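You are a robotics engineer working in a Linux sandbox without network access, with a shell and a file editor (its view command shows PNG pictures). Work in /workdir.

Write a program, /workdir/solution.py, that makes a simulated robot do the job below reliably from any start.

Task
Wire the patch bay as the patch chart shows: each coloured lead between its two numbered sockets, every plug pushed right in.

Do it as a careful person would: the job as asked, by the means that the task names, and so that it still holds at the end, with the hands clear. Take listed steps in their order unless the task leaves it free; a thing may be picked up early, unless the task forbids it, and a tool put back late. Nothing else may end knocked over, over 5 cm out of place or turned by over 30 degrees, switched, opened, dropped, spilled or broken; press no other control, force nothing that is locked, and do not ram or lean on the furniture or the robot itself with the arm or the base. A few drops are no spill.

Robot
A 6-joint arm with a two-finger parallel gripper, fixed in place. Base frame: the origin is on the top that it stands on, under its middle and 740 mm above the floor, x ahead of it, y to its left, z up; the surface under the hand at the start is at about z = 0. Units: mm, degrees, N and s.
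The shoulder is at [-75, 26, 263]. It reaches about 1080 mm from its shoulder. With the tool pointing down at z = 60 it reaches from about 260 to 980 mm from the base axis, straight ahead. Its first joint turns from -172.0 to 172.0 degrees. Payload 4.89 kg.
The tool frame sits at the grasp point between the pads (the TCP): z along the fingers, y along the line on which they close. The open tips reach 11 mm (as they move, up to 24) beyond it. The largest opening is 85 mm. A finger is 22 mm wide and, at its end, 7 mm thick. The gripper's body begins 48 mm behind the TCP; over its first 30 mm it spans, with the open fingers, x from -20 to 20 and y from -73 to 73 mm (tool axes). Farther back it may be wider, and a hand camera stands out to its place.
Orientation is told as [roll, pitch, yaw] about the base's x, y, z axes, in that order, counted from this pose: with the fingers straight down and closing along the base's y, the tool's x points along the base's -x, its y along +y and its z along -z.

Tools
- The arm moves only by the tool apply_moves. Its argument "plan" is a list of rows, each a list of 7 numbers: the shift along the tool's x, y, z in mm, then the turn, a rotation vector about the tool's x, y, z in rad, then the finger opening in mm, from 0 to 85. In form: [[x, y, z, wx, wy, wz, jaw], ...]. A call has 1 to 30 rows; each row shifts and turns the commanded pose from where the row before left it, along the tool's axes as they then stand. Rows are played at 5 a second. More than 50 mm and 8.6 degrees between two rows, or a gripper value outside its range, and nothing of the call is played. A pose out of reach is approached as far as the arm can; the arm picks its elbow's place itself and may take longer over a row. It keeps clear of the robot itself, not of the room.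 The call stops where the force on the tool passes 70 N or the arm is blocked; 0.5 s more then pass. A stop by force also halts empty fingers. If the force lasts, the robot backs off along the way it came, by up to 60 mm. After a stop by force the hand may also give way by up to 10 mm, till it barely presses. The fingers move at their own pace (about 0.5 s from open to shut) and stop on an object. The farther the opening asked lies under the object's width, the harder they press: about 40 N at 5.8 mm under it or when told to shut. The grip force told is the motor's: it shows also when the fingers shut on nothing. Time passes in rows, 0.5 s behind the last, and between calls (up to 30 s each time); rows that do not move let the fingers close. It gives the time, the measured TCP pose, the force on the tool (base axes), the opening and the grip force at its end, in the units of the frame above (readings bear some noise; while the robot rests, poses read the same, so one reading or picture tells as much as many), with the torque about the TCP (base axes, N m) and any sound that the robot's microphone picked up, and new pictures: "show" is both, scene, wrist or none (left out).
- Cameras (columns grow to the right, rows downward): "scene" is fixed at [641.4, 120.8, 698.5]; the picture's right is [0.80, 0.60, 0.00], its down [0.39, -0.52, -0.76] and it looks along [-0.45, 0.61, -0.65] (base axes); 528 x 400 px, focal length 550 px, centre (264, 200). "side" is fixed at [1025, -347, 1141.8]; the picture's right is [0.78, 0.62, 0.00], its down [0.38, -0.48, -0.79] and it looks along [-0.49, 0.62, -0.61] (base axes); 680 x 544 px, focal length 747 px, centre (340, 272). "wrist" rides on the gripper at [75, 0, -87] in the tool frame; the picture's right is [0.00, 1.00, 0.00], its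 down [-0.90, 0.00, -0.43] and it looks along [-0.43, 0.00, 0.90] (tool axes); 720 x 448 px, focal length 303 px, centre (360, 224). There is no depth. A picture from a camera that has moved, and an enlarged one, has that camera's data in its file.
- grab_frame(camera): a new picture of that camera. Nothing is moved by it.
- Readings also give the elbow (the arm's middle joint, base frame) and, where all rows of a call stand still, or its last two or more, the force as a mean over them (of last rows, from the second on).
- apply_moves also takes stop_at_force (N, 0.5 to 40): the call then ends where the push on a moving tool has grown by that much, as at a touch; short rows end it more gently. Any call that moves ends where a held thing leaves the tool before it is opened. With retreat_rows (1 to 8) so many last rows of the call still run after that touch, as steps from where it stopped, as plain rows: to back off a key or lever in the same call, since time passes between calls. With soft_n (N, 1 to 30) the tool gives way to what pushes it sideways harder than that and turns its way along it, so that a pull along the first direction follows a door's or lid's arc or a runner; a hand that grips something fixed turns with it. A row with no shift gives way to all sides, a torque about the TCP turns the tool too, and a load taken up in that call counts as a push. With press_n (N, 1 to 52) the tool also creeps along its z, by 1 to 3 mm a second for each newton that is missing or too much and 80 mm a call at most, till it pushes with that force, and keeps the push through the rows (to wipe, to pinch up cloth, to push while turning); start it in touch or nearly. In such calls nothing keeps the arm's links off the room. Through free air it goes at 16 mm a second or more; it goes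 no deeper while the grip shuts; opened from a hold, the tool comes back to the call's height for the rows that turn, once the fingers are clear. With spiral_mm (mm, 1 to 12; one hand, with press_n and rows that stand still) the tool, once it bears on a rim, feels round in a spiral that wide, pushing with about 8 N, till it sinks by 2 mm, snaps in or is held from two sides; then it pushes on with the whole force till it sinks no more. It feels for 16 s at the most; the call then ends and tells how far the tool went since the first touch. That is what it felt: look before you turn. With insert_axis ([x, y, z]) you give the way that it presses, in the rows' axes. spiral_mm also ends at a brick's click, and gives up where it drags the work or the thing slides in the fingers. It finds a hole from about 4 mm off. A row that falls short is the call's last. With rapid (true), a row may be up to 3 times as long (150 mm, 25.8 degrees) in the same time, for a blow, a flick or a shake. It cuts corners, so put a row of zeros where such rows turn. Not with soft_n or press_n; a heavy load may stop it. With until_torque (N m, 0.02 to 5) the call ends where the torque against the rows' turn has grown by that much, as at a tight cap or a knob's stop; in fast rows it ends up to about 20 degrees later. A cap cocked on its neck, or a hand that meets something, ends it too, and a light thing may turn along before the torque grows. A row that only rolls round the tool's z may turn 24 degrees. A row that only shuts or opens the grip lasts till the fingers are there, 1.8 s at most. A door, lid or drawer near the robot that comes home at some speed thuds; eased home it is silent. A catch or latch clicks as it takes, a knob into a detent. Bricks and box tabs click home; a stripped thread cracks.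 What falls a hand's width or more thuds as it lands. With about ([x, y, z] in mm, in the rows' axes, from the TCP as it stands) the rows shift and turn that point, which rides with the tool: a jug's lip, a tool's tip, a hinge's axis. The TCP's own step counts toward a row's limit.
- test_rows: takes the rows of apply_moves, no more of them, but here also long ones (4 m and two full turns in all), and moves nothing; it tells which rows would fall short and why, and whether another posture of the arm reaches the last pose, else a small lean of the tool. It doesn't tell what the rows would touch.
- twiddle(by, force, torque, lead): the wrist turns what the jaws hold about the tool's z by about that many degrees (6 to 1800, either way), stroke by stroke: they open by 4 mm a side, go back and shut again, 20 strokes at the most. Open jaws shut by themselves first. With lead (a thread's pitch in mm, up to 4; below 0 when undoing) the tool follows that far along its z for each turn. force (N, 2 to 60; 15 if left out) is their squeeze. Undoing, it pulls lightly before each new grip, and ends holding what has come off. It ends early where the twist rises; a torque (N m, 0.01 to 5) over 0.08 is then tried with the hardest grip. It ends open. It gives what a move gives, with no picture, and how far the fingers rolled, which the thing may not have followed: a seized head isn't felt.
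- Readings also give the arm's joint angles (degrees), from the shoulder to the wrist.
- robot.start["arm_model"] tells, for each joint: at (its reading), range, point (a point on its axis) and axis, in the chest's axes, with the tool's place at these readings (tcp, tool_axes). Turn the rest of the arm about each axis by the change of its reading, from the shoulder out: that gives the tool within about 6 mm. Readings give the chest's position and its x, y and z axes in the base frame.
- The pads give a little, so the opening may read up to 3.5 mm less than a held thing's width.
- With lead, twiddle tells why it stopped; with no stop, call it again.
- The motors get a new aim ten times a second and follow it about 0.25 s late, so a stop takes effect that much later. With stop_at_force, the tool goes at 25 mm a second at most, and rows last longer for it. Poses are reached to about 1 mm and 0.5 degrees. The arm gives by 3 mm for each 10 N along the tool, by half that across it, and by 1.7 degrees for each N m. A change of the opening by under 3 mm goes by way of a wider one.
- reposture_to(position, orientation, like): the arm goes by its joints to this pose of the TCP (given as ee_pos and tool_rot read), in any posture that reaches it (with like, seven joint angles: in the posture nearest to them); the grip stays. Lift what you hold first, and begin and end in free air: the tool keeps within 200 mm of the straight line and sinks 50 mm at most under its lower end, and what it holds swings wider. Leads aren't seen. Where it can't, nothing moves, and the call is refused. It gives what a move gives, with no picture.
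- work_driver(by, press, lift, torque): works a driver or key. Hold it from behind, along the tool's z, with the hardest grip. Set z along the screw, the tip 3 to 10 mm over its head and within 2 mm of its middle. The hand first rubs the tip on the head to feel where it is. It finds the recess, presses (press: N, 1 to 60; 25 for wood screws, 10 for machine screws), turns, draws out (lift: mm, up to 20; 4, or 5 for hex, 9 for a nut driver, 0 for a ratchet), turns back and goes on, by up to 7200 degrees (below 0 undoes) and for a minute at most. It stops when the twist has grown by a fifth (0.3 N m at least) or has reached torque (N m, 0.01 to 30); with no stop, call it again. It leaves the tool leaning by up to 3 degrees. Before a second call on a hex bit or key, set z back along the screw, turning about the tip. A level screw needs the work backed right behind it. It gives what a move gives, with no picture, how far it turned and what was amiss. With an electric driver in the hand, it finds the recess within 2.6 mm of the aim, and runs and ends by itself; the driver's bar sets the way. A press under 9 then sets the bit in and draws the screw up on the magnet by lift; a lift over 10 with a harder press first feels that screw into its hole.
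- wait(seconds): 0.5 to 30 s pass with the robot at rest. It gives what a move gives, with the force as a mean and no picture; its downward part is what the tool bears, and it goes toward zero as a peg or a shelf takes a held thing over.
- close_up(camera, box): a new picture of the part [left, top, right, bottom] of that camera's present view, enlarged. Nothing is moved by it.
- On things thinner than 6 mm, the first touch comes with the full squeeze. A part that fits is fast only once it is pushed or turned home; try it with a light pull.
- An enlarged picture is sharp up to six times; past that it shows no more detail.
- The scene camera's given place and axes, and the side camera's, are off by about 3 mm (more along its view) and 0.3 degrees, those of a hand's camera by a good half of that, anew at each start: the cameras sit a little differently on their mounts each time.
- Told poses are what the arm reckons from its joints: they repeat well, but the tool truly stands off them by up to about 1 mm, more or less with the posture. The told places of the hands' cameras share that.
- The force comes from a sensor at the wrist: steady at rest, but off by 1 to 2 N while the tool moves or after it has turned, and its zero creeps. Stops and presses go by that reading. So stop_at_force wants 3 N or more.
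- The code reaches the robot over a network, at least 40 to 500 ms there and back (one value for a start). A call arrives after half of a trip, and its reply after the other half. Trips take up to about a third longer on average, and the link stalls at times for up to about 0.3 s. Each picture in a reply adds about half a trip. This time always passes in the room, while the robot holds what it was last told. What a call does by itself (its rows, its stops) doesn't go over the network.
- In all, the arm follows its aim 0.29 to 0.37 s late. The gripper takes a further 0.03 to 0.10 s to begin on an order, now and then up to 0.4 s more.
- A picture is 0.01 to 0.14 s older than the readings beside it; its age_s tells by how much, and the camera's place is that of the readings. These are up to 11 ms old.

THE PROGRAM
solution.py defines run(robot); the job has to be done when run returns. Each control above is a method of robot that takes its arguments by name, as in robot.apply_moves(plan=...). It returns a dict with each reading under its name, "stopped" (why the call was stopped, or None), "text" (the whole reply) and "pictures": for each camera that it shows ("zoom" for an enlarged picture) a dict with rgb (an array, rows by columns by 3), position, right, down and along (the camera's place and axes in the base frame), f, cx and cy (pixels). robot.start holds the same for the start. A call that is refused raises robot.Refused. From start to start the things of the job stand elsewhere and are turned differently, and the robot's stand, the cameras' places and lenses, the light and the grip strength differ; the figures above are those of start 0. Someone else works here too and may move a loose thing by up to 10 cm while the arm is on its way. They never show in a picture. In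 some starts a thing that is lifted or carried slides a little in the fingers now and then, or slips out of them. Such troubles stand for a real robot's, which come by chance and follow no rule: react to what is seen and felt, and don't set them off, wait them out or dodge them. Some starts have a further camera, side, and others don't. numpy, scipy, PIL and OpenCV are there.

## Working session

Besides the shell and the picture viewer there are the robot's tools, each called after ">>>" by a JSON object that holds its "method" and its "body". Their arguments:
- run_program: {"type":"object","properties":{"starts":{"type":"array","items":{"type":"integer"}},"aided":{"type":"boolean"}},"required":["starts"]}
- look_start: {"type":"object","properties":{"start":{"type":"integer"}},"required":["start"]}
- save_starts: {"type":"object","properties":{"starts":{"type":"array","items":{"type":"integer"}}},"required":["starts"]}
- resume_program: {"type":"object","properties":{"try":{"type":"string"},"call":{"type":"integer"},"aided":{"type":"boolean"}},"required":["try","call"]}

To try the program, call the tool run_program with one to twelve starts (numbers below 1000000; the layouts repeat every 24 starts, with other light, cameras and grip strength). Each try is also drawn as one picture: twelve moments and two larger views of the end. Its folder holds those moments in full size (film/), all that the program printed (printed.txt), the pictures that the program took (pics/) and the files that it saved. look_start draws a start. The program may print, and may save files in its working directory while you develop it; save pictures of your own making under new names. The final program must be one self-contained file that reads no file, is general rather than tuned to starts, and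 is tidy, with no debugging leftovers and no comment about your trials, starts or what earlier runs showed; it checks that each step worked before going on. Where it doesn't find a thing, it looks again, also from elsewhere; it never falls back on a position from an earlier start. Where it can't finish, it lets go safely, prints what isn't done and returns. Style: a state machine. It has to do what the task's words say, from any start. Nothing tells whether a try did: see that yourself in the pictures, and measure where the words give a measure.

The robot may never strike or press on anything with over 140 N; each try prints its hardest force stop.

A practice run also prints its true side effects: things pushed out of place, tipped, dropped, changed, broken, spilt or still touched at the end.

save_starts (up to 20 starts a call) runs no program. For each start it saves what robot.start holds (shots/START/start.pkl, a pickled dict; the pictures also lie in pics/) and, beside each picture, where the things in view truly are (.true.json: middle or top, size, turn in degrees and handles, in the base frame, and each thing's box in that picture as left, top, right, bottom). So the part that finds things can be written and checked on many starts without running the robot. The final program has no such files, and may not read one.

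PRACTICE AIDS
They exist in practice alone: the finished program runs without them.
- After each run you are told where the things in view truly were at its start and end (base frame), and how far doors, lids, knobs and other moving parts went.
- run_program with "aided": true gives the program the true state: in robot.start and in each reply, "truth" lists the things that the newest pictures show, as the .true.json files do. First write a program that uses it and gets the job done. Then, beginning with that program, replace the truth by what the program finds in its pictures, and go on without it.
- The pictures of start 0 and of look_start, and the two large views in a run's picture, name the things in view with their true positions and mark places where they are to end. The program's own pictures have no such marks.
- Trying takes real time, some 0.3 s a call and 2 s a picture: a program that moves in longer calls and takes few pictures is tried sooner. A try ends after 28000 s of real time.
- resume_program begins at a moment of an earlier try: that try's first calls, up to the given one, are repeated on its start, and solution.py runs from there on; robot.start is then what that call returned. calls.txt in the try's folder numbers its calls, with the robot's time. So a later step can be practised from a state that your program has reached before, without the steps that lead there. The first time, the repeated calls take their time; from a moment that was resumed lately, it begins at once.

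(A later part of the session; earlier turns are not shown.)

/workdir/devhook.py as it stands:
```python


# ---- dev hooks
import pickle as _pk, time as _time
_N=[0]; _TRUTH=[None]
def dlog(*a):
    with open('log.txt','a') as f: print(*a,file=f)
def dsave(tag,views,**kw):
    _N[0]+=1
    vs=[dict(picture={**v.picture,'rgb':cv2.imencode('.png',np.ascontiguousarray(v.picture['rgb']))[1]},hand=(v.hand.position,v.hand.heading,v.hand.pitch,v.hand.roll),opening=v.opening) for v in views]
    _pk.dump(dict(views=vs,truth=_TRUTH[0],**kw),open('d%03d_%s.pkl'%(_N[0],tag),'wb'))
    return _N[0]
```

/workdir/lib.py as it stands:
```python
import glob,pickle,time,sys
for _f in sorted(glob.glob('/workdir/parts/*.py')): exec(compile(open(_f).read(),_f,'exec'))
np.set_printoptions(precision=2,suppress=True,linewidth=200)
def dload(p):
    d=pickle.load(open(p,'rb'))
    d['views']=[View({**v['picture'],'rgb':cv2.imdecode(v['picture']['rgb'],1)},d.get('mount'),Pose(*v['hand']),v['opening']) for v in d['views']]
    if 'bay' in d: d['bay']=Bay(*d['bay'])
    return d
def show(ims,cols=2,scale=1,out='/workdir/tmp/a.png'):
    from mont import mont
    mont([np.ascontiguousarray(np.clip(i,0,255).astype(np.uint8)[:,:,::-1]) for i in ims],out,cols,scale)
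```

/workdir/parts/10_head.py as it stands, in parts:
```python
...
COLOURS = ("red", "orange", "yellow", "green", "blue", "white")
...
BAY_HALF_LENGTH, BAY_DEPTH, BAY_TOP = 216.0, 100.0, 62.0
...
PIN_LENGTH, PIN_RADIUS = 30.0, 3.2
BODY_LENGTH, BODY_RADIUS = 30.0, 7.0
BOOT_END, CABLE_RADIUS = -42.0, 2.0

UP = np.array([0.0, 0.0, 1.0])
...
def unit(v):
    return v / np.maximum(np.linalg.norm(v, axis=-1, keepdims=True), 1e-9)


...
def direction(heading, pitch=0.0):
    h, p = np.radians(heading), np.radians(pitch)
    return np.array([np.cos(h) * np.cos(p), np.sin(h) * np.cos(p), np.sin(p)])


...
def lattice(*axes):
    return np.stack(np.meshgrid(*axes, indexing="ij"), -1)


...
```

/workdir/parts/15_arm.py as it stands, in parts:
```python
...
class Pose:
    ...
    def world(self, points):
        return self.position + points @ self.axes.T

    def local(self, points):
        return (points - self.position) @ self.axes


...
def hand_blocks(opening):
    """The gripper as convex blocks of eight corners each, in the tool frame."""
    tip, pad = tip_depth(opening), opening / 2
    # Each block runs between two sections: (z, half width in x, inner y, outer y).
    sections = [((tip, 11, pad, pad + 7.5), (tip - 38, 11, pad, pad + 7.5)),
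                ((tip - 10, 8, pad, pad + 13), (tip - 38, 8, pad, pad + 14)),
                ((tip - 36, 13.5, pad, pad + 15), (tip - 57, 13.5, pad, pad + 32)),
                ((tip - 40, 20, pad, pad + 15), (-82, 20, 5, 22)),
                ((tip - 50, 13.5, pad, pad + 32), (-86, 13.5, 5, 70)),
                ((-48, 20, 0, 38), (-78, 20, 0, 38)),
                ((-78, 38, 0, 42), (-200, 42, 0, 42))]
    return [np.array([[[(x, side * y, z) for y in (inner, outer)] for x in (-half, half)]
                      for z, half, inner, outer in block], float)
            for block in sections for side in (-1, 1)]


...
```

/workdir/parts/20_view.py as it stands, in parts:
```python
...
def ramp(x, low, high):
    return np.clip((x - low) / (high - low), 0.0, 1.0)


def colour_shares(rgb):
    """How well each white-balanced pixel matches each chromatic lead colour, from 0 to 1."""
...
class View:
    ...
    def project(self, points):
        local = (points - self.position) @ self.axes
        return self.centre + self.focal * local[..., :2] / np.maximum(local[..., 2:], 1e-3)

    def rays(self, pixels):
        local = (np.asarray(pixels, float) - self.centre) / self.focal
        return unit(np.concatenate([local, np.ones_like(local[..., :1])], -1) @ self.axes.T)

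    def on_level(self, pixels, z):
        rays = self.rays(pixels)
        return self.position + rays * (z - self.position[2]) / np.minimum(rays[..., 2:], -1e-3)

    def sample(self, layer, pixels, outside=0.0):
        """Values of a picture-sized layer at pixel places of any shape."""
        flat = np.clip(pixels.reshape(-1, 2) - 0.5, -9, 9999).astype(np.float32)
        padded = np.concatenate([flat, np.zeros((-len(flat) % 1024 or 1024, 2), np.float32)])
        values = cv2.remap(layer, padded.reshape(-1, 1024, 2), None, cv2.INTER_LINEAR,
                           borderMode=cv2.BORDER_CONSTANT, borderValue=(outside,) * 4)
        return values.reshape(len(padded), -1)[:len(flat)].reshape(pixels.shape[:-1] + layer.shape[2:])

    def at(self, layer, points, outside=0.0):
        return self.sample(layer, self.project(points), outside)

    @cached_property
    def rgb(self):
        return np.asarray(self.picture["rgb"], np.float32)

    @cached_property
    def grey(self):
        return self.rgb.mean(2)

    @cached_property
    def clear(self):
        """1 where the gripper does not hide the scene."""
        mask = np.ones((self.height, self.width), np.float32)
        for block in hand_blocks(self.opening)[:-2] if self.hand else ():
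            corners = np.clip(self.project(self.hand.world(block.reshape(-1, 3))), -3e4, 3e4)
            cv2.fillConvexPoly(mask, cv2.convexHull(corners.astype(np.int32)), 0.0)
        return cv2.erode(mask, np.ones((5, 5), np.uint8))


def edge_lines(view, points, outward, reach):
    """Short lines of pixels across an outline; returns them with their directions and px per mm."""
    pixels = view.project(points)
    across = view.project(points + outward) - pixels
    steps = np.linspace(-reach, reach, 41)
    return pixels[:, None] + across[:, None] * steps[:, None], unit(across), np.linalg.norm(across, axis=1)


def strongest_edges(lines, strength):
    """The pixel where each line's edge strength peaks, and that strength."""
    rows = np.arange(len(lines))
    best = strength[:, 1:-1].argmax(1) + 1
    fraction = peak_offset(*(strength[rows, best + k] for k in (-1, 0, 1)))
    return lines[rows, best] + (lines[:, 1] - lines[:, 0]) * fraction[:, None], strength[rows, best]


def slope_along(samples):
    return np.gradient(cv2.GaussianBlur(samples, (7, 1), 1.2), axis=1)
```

View /workdir/tmp/a.png

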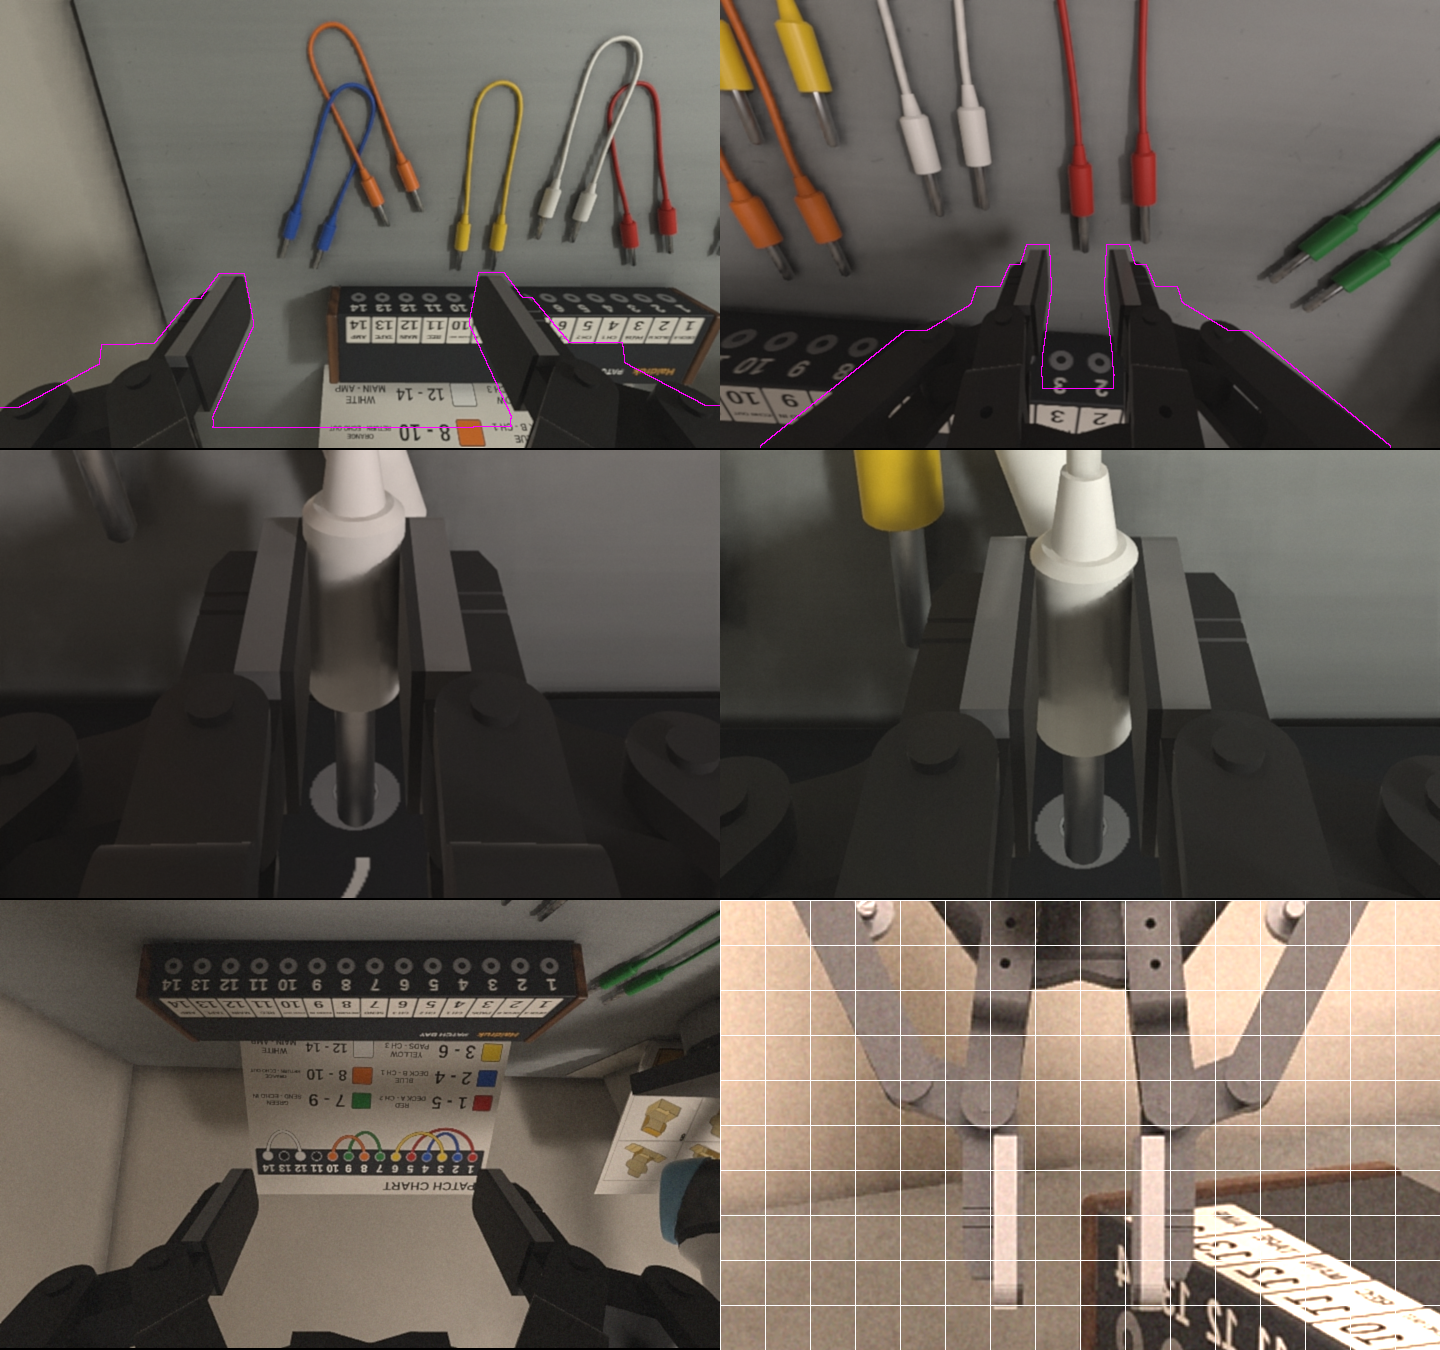

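```bash
cd /workdir
python3 - <<'E'
p='/workdir/parts/15_arm.py';s=open(p).read()
s=s.replace('''((tip, 11, pad, pad + 7.5), (tip - 38, 11, pad, pad + 7.5)),
                ((tip - 10, 8, pad, pad + 13), (tip - 38, 8, pad, pad + 14)),
                ((tip - 36, 13.5, pad, pad + 15), (tip - 57, 13.5, pad, pad + 32)),
                ((tip - 40, 20, pad, pad + 15), (-82, 20, 5, 22)),
                ((tip - 50, 13.5, pad, pad + 32), (-86, 13.5, 5, 70)),''','''((tip, 11, pad, pad + 7.5), (tip - 38, 11, pad, pad + 7.5)),
                ((tip - 6.5, 8, pad, pad + 12.5), (tip - 39, 8, pad, pad + 14)),
                ((tip - 39, 13.5, pad, pad + 15), (tip - 46, 13.5, pad, pad + 31)),
                ((tip - 42, 20, pad, pad + 14), (-82, 20, 5, 22)),
                ((tip - 46, 13.5, pad, pad + 31), (-86, 13.5, 5, 73)),''')
open(p,'w').write(s)
p='/workdir/parts/20_view.py';s=open(p).read()
s=s.replace('''    @cached_property
    def clear(self):''','''    @cached_property
    def balanced(self):
        """The picture with its colour cast taken out, judged by the dull pixels."""
        dull = (np.ptp(self.rgb, axis=2) < 0.35 * self.rgb.max(2)) & (self.grey >= np.median(self.grey))
        cast = np.median(self.rgb[dull] / (self.grey[dull, None] + 1e-3), axis=0) if dull.any() else 1.0
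        return cv2.GaussianBlur(self.rgb, (0, 0), 0.6) / np.float32(cast)

    @cached_property
    def clear(self):''')
s=s.replace('''        mask = np.ones((self.height, self.width), np.float32)
        for block in hand_blocks(self.opening)[:-2] if self.hand else ():
            corners = np.clip(self.project(self.hand.world(block.reshape(-1, 3))), -3e4, 3e4)
            cv2.fillConvexPoly(mask, cv2.convexHull(corners.astype(np.int32)), 0.0)
        return cv2.erode(mask, np.ones((5, 5), np.uint8))
''','''        blocks = hand_blocks(self.opening)[:-2] if self.hand else []
        hidden = self.silhouette(*(self.hand.world(block) for block in blocks))
        return cv2.erode((~hidden).astype(np.float32), np.ones((5, 5), np.uint8))

    def silhouette(self, *solids):
        """Mask of the pixels covered by convex solids, each given by its corners."""
        mask = np.zeros((self.height, self.width), np.uint8)
        for corners in solids:
            pixels = np.clip(self.project(corners.reshape(-1, 3)), -3e4, 3e4)
            cv2.fillConvexPoly(mask, cv2.convexHull(pixels.astype(np.int32)), 1)
        return mask > 0
''')
open(p,'w').write(s)
E
cat > parts/40_chart.py <<'E'
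# ---------------------------------------------------------------- the chart

def band_corners(hull):
    """The four corners of a convex outline, or None if it is no quadrilateral."""
    points = hull[:, 0].astype(float)
    sides = list(zip(points, np.roll(points, -1, 0)))
    rough = cv2.approxPolyDP(hull, 0.012 * cv2.arcLength(hull, True), True)[:, 0].astype(float)
    return rough if len(rough) == 4 else None


def dark_bands(view):
    """Long dark quadrilaterals in a picture, straightened: the left end left, the upper edge up."""
    grey = cv2.GaussianBlur(view.grey, (0, 0), 0.7)
    paper = cv2.morphologyEx(grey, cv2.MORPH_CLOSE, np.ones((91, 91), np.uint8))
    for darkness in (0.6, 0.5, 0.7):
        dark = ((grey < darkness * paper) & (view.clear > 0)).astype(np.uint8)
        for shares in colour_shares(view.balanced).values():
            dark[cv2.dilate(shares, np.ones((3, 3), np.uint8)) > 0.6] = 0
        dark = cv2.morphologyEx(dark, cv2.MORPH_OPEN, np.ones((2, 2), np.uint8))
        for contour in cv2.findContours(dark, cv2.RETR_LIST, cv2.CHAIN_APPROX_SIMPLE)[0]:
            yield contour
E
cat > parts/50_plugs.py <<'E'
# ---------------------------------------------------------------- plugs and cables

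@dataclass
class Plug:
    colour: str
    front: np.ndarray  # middle of the body's front face
    heading: float
    pitch: float
    score: float = 0.0

    @cached_property
    def axis(self):
        return direction(self.heading, self.pitch)

    def point(self, t):
        return self.front + np.multiply.outer(t, self.axis)

    @property
    def middle(self):
        return self.point(-BODY_LENGTH / 2)

    def seen_from(self, view):
        """Rows: along the plug, across it in the picture, and toward the camera."""
        across = unit(np.cross(view.position - self.front, self.axis))
        return np.array([self.axis, across, np.cross(self.axis, across)])


def lead_layers(view, bay):
    """Per lead colour, how much each pixel looks like it; under "any", like any of them."""
    layers = colour_shares(view.balanced)
    vivid = np.max(list(layers.values()), axis=0)
    whole = view.silhouette(bay.world(lattice([-219, 219], [-103, 3], [0, 65])))
    table = (vivid < 0.2) & (view.clear > 0) & ~whole
    brightness = view.balanced.min(2)
    level = np.percentile(brightness[table], 60) if table.any() else 128.0
    weight = cv2.blur(table.astype(np.float32), (81, 81))
    filler = (cv2.blur(brightness * table, (81, 81)) + 0.01 * level) / (weight + 0.01)
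    filled = np.clip(np.where(table, brightness, filler), 0, 255).astype(np.uint8)
    window = int(min(60 * view.focal / view.position[2], 200)) | 1
    ground = np.maximum(cv2.medianBlur(filled, window), 0.6 * level)
    layers["white"] = ramp(brightness / ground, 1.1, 1.3) * (1 - vivid)
    trim = view.silhouette(bay.world(lattice([-219, 219], [-103, 1], [41, 65])),
                           bay.world(lattice([-220, -204], [-103, 3], [0, 65])),
                           bay.world(lattice([204, 220], [-103, 3], [0, 65])))
    layers = {name: (layer * view.clear * ~trim).astype(np.float32) for name, layer in layers.items()}
    layers["any"] = np.max(list(layers.values()), axis=0)
    layers["shown"] = (view.clear * ~trim).astype(np.float32)
    return layers


def plug_radius(t):
    return np.interp(t, [BOOT_END - 0.1, BOOT_END, -BODY_LENGTH - 0.1, -BODY_LENGTH, -BODY_LENGTH + 1.5, 0, 0.1],
                     [CABLE_RADIUS, 2.8, 4.3, 5.6, BODY_RADIUS, BODY_RADIUS, PIN_RADIUS])


@lru_cache(None)
def plug_pattern():
    """Test points (along, across, weight): positive where a plug shows its colour, negative where not."""
    groups = [(lattice(np.arange(-27, -2, 4.0), [-5.3, -2, 2, 5.3]), 0.8),
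              (lattice([-34, -37, -41, -45], [-0.8, 0.8]), 0.2),
              (lattice(np.arange(-27, -2, 6.0), [-9.2, 9.2]), -0.45),
              (lattice([6, 10], [-4, 0, 4]), -0.3),
              (lattice([-36, -40], [-6.5, 6.5]), -0.25)]
    return np.concatenate([np.c_[g.reshape(-1, 2), np.full(g.size // 2, 2 * w / g.size)] for g, w in groups])


def plug_outline(plug, view):
    """The coloured part's outline as the view sees it: points and normals in plug.seen_from(view) axes."""
    rows = [(t, side * plug_radius(t), 0, 0, side, 0) for side in (-1, 1) for t in (*np.arange(-27, 0, 2.0), -36, -38)]
    along, _, toward = plug.seen_from(view) @ (view.position - plug.front)
    for y in (-5.5, -4.5, -3.7, -1.5, 1.5, 3.7, 4.5, 5.5):
        if along < 0 or abs(y) > PIN_RADIUS:
            rows.append((0, y, -np.sign(along) * np.sqrt(BODY_RADIUS ** 2 - y * y), 1, 0, 0))
    slant = (along + BODY_LENGTH) / toward
    for y in (-5.5, -5.0, -4.6, 4.6, 5.0, 5.5):
        rims = [(t, y, np.sign(slant) * np.sqrt(plug_radius(t) ** 2 - y * y)) for t in (-BODY_LENGTH, 1.5 - BODY_LENGTH)]
        rows.append((*min(rims, key=lambda rim: rim[0] - rim[2] * slant), -1, 0, 0))
    rows = np.array(rows, float)
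    return rows[:, :3], rows[:, 3:]


class Scene:
    """What a few hand-camera views show of the leads."""

    def __init__(self, views, bay):
        self.views, self.bay = views, bay
        self.layers = [lead_layers(view, bay) for view in views]

    def pattern_score(self, colour, fronts, axes):
        """How well plugs with these fronts and axes match the views that show them, up to 1."""
        along, across, weight = plug_pattern().T
        total, counted = 0.0, 0.0
        for view, layers in zip(self.views, self.layers):
            sideways = unit(np.cross(view.position - fronts, axes))
            pixels = view.project(fronts[:, None] + along[:, None] * axes[:, None] + across[:, None] * sideways[:, None])
            own, anything = view.sample(layers[colour], pixels), view.sample(layers["any"], pixels)
            shown = ramp(view.sample(layers["shown"], pixels).mean(1), 0.75, 0.95)
            total = total + shown * (np.where(weight > 0, 0.5 * (own + anything), own) @ weight)
            counted = counted + shown
        return total / np.maximum(counted, min(len(self.views), 1.15))

    def guess_plug(self, colour, view, pixel):
        """The best-matching level plug whose body covers a pixel."""
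        best = None
        for z in (7.0, 11.0, 15.0, 19.0, 23.0, 27.0, 30.0, 34.0, 38.0, 43.0, 48.0, 69.0):
            heading, slide, aside = lattice(np.arange(0, 360, 10.0), np.arange(6, 25, 4.5), [-2.5, 0, 2.5]).reshape(-1, 3).T
            axes = direction(heading, 0 * heading).T
            fronts = view.on_level(pixel, z) + axes * slide[:, None] + np.cross(UP, axes) * aside[:, None]
            scores = self.pattern_score(colour, fronts, axes) - 0.0012 * (z - BODY_RADIUS)
            k = scores.argmax()
            if best is None or scores[k] > best.score:
                best = Plug(colour, fronts[k], heading[k], 0.0, scores[k])
        return best

    def refine(self, plug):
        """Fit a plug's outline to the edges of its colour in all views."""
        def plug_at(x):
            return Plug(plug.colour, x[:3] + direction(*x[3:]) * BODY_LENGTH / 2, *x[3:])

        def residuals(x, found, start):
            trial = plug_at(x)
            misses = [((view.project(trial.front + points @ trial.seen_from(view)) - pixels) * normals).sum(1)
                      for view, points, pixels, normals in found]
            return np.concatenate(misses + [(x - start) * [0.05, 0.05, 0.15, 0.02, 0.0], [0.06 * x[4]]])

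        x = start = np.r_[plug.middle, plug.heading, plug.pitch]
        for reach in (5.0, 3.5, 2.5):
            trial, found = plug_at(x), []
            for view, layers in zip(self.views, self.layers):
                points, outward = plug_outline(trial, view)
                basis = trial.seen_from(view)
                lines, normals, scale = edge_lines(view, trial.front + points @ basis, outward @ basis, reach)
                own, anything = view.sample(layers[plug.colour], lines), view.sample(layers["any"], lines)
                gap = round(min(20 / reach * max(1.0, 1.5 / np.median(scale)), 14))
                inner, outer = (np.clip(np.arange(41) + k, 0, 40) for k in (-gap, gap))
                fall = ramp(own[:, inner] - own[:, outer], 0.15, 0.6) * (1 - 0.6 * (anything - own)[:, outer])
                contrast = np.linalg.norm(slope_along(view.sample(view.rgb, lines)), axis=2)
                pixels, _ = strongest_edges(lines, fall * contrast)
                seen = (fall.max(1) > 0.35) & (view.sample(layers["shown"], lines).min(1) > 0.5)
                found.append((view, points[seen], pixels[seen], (normals * fall.max(1)[:, None])[seen]))
            x = least_squares(residuals, x, args=(found, start), loss="cauchy", f_scale=reach / 4).x
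        result = plug_at(x)
        result.score = float(self.pattern_score(plug.colour, result.front[None], result.axis[None])[0])
        return result

    def blobs(self, colour):
        """(view, pixel) of every patch of a colour that is thicker than a cable, thickest first."""
        found = []
        for view, layers in zip(self.views, self.layers):
            scale = view.focal / (view.position[2] - 10)
            size = max(1.0, scale / 0.8)
            small = cv2.resize(layers[colour], None, fx=1 / size, fy=1 / size, interpolation=cv2.INTER_AREA)
            near, far = (cv2.GaussianBlur(small, (0, 0), mm * scale / size) for mm in (5.0, 16.0))
            peaks = (near >= cv2.dilate(near, np.ones((9, 9), np.uint8))) & (near > 0.42) & (far < 0.45)
            found += [(near[v, u], view, (np.array([u, v]) + 0.5) * size) for v, u in np.argwhere(peaks)]
        return [item[1:] for item in sorted(found, key=lambda item: -item[0])]

    def plugs(self, colour, near=None):
        """The plugs of a colour, two at most, best first; with near, only those around that point."""
        found, tried = [], []
        for view, pixel in self.blobs(colour):
            ray = view.rays(pixel)
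            s, d, _ = self.bay.local(view.on_level(pixel, 15.0))
            if abs(s) > 520 or d > 400 or d < (-15 if abs(s) < BAY_HALF_LENGTH else -200):
                continue
            if near is not None and np.linalg.norm(np.cross(near - view.position, ray)) > 70:
                continue
            if any(np.linalg.norm(np.cross(point - view.position, ray)) < 7 for point in tried):
                continue
            plug = self.guess_plug(colour, view, pixel)
            if plug.score > 0.4:
                plug = self.refine(plug)
            if plug.score > 0.6 and plug.middle[2] > -3:
                tried += list(plug.point(np.arange(-30, 0, 5.0)))
                found.append(plug)
        kept = []
        for plug in sorted(found, key=lambda p: -p.score):
            if all(np.linalg.norm(other.point(np.arange(-25, 0, 5.0)) - plug.middle, axis=1).min() > 9 for other in kept):
                kept.append(plug)
        return kept[:2]


E
sed -i 's/BOOT_END, CABLE_RADIUS = -42.0/BOOT_END, CABLE_RADIUS = -40.0/' parts/10_head.py
cat >> lib.py <<'E'
def draw_plugs(v,plugs,im=None,k=1):
    im=np.ascontiguousarray(v.rgb.astype(np.uint8)) if im is None else im
    if k>1: im=cv2.resize(im,None,fx=k,fy=k,interpolation=cv2.INTER_CUBIC)
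    for p in plugs:
        pts,_=plug_outline(p,v)
        for u in v.project(np.r_[p.front+pts@p.seen_from(v),p.point(np.array([10,20,30.]))]):
            cv2.circle(im,(int(u[0]*k),int(u[1]*k)),int(k>1),(255,0,255),-1)
    return im
def cmp_truth(p,truth):
    T=[t for t in truth or [] if t['name']==p.colour+' patch plug']
    if not T: return None
    c=p.point(-5.);t=min(T,key=lambda t:np.linalg.norm(c-t['centre']))
    return np.r_[c-t['centre'],(p.heading-t['yaw'])%180-90,p.pitch,t.get('tilt',0)-90]
E
cat > t.py <<'E'
from lib import *
ims=[]
for r in sorted(glob.glob('runs/008*')):
  for n in('d003_survey','d004_close'):
    d=dload(f'{r}/{n}.pkl');b=d['bay'];t=time.time();S=Scene(d['views'],b)
    P=[p for c in COLOURS for p in S.plugs(c)]
    E=np.array([e for e in (cmp_truth(p,d['truth']) for p in P) if e is not None])
    print(r,n,len(P),'%.1fs'%(time.time()-t),' '.join('%s%.2f'%(p.colour[0],p.score) for p in P));print('  ',np.median(E,0),abs(E).max(0))
    if r[-2:] in('15','10'):
        v=d['views'][1];im=draw_plugs(v,P);ims.append(im);L=S.layers[1]
        ims.append(sum(L[c][...,None]*np.array(k) for c,k in zip(COLOURS,[(255,0,0),(255,128,0),(255,255,0),(0,255,0),(0,80,255),(255,255,255)])))
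show(ims[2:])
E
python3 t.py
```

```text
runs/008_start1 d003_survey 12 9.9s r1.00 r1.00 o0.99 o0.96 y0.99 y0.99 g0.88 g0.88 b1.00 b0.99 w0.82 w0.78
   [0.75 1.74 0.61 0.2  0.63 0.  ] [1.78 2.53 1.38 1.51 6.22 6.  ]
runs/008_start1 d004_close 10 5.8s r1.00 r0.99 o1.00 o0.98 y1.00 y1.00 g0.91 g0.80 w0.94 w0.90
   [0.13 1.33 0.34 0.93 0.82 0.  ] [1.56 2.07 6.74 4.32 8.58 6.  ]
runs/008_start10 d003_survey 12 6.9s r1.00 r0.99 o0.98 o0.97 y0.98 y0.96 g0.89 g0.85 b1.00 b1.00 w0.80 w0.78
   [ 0.39 -2.1   0.52  0.06 -0.15  0.  ] [1.16 2.97 0.77 1.12 2.74 2.  ]
runs/008_start10 d004_close 9 5.1s r1.00 r0.99 o0.87 y1.00 y1.00 g0.89 g0.80 w0.93 w0.90
   [ 0.42 -1.19  0.55 -0.5  -1.86  0.  ] [1.53 1.9  1.66 6.66 8.75 2.  ]
runs/008_start15 d003_survey 12 8.3s r0.99 r0.99 o1.00 o0.98 y0.98 y0.96 g0.80 g0.78 b0.99 b0.99 w0.74 w0.69
   [ 2.29 -0.24 -0.14 -0.1  -0.75  0.  ] [3.11 1.68 1.08 1.42 2.99 2.  ]
runs/008_start15 d004_close 6 2.7s r0.87 r0.63 y1.00 y0.87 w0.79 w0.77
   [ 1.61  0.03  2.07 -1.23  2.63  0.  ] [4.56 3.19 4.36 3.48 5.94 2.  ]
runs/008_start4 d003_survey 12 10.0s r1.00 r0.99 o0.98 o0.98 y0.99 y0.99 g0.77 g0.76 b0.99 b0.99 w0.84 w0.78
   [ 0.26 -1.55 -0.22 -0.06 -1.29  0.  ] [ 2.1   2.53  2.78  5.7  10.39  2.  ]
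runs/008_start4 d004_close 10 4.7s r1.00 r1.00 o1.00 o1.00 y0.96 y0.94 g0.80 g0.69 w0.93 w0.89
   [ 0.06 -1.4   0.04 -0.25  1.9   0.  ] [2.11 3.13 7.27 6.77 7.46 2.  ]
```

View /workdir/tmp/a.png

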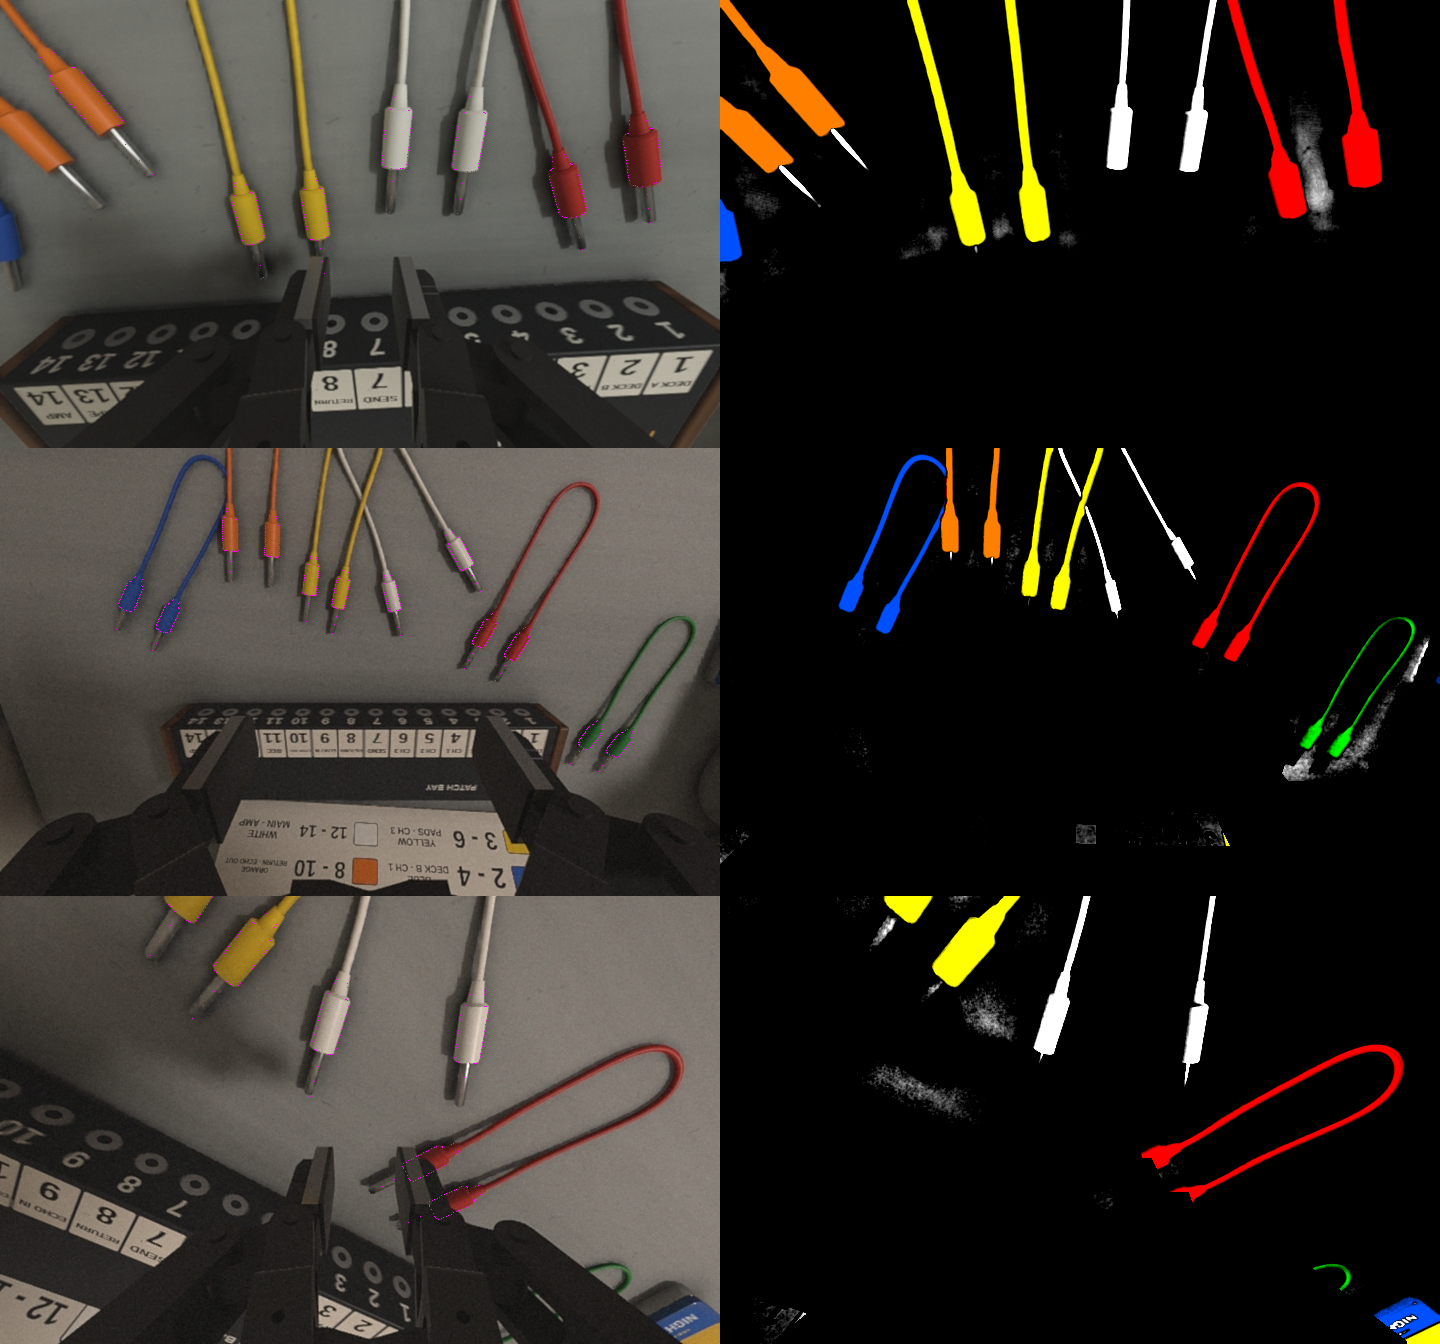

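```bash
cd /workdir && ls && ls parts runs && wc -l parts/*.py && nproc && free -g
```

```text
base.py
cal.py
dev.py
devhook.py
lib.py
mont.py
parts
pics
runs
shots
solution.py
start0
t.py
t_bay.py
t_strip.py
tmp
parts:
10_head.py
15_arm.py
20_view.py
30_bay.py
40_chart.py
50_plugs.py

runs:
003_start5
004_start0
005_start0
006_start0
007_start0
008_start1
008_start10
008_start15
008_start4
   72 parts/10_head.py
  136 parts/15_arm.py
  104 parts/20_view.py
  128 parts/30_bay.py
   21 parts/40_chart.py
  182 parts/50_plugs.py
  643 total
2
               total        used        free      shared  buff/cache   available
Mem:               3           0           3           0           0           3
Swap:              0           0           0
```

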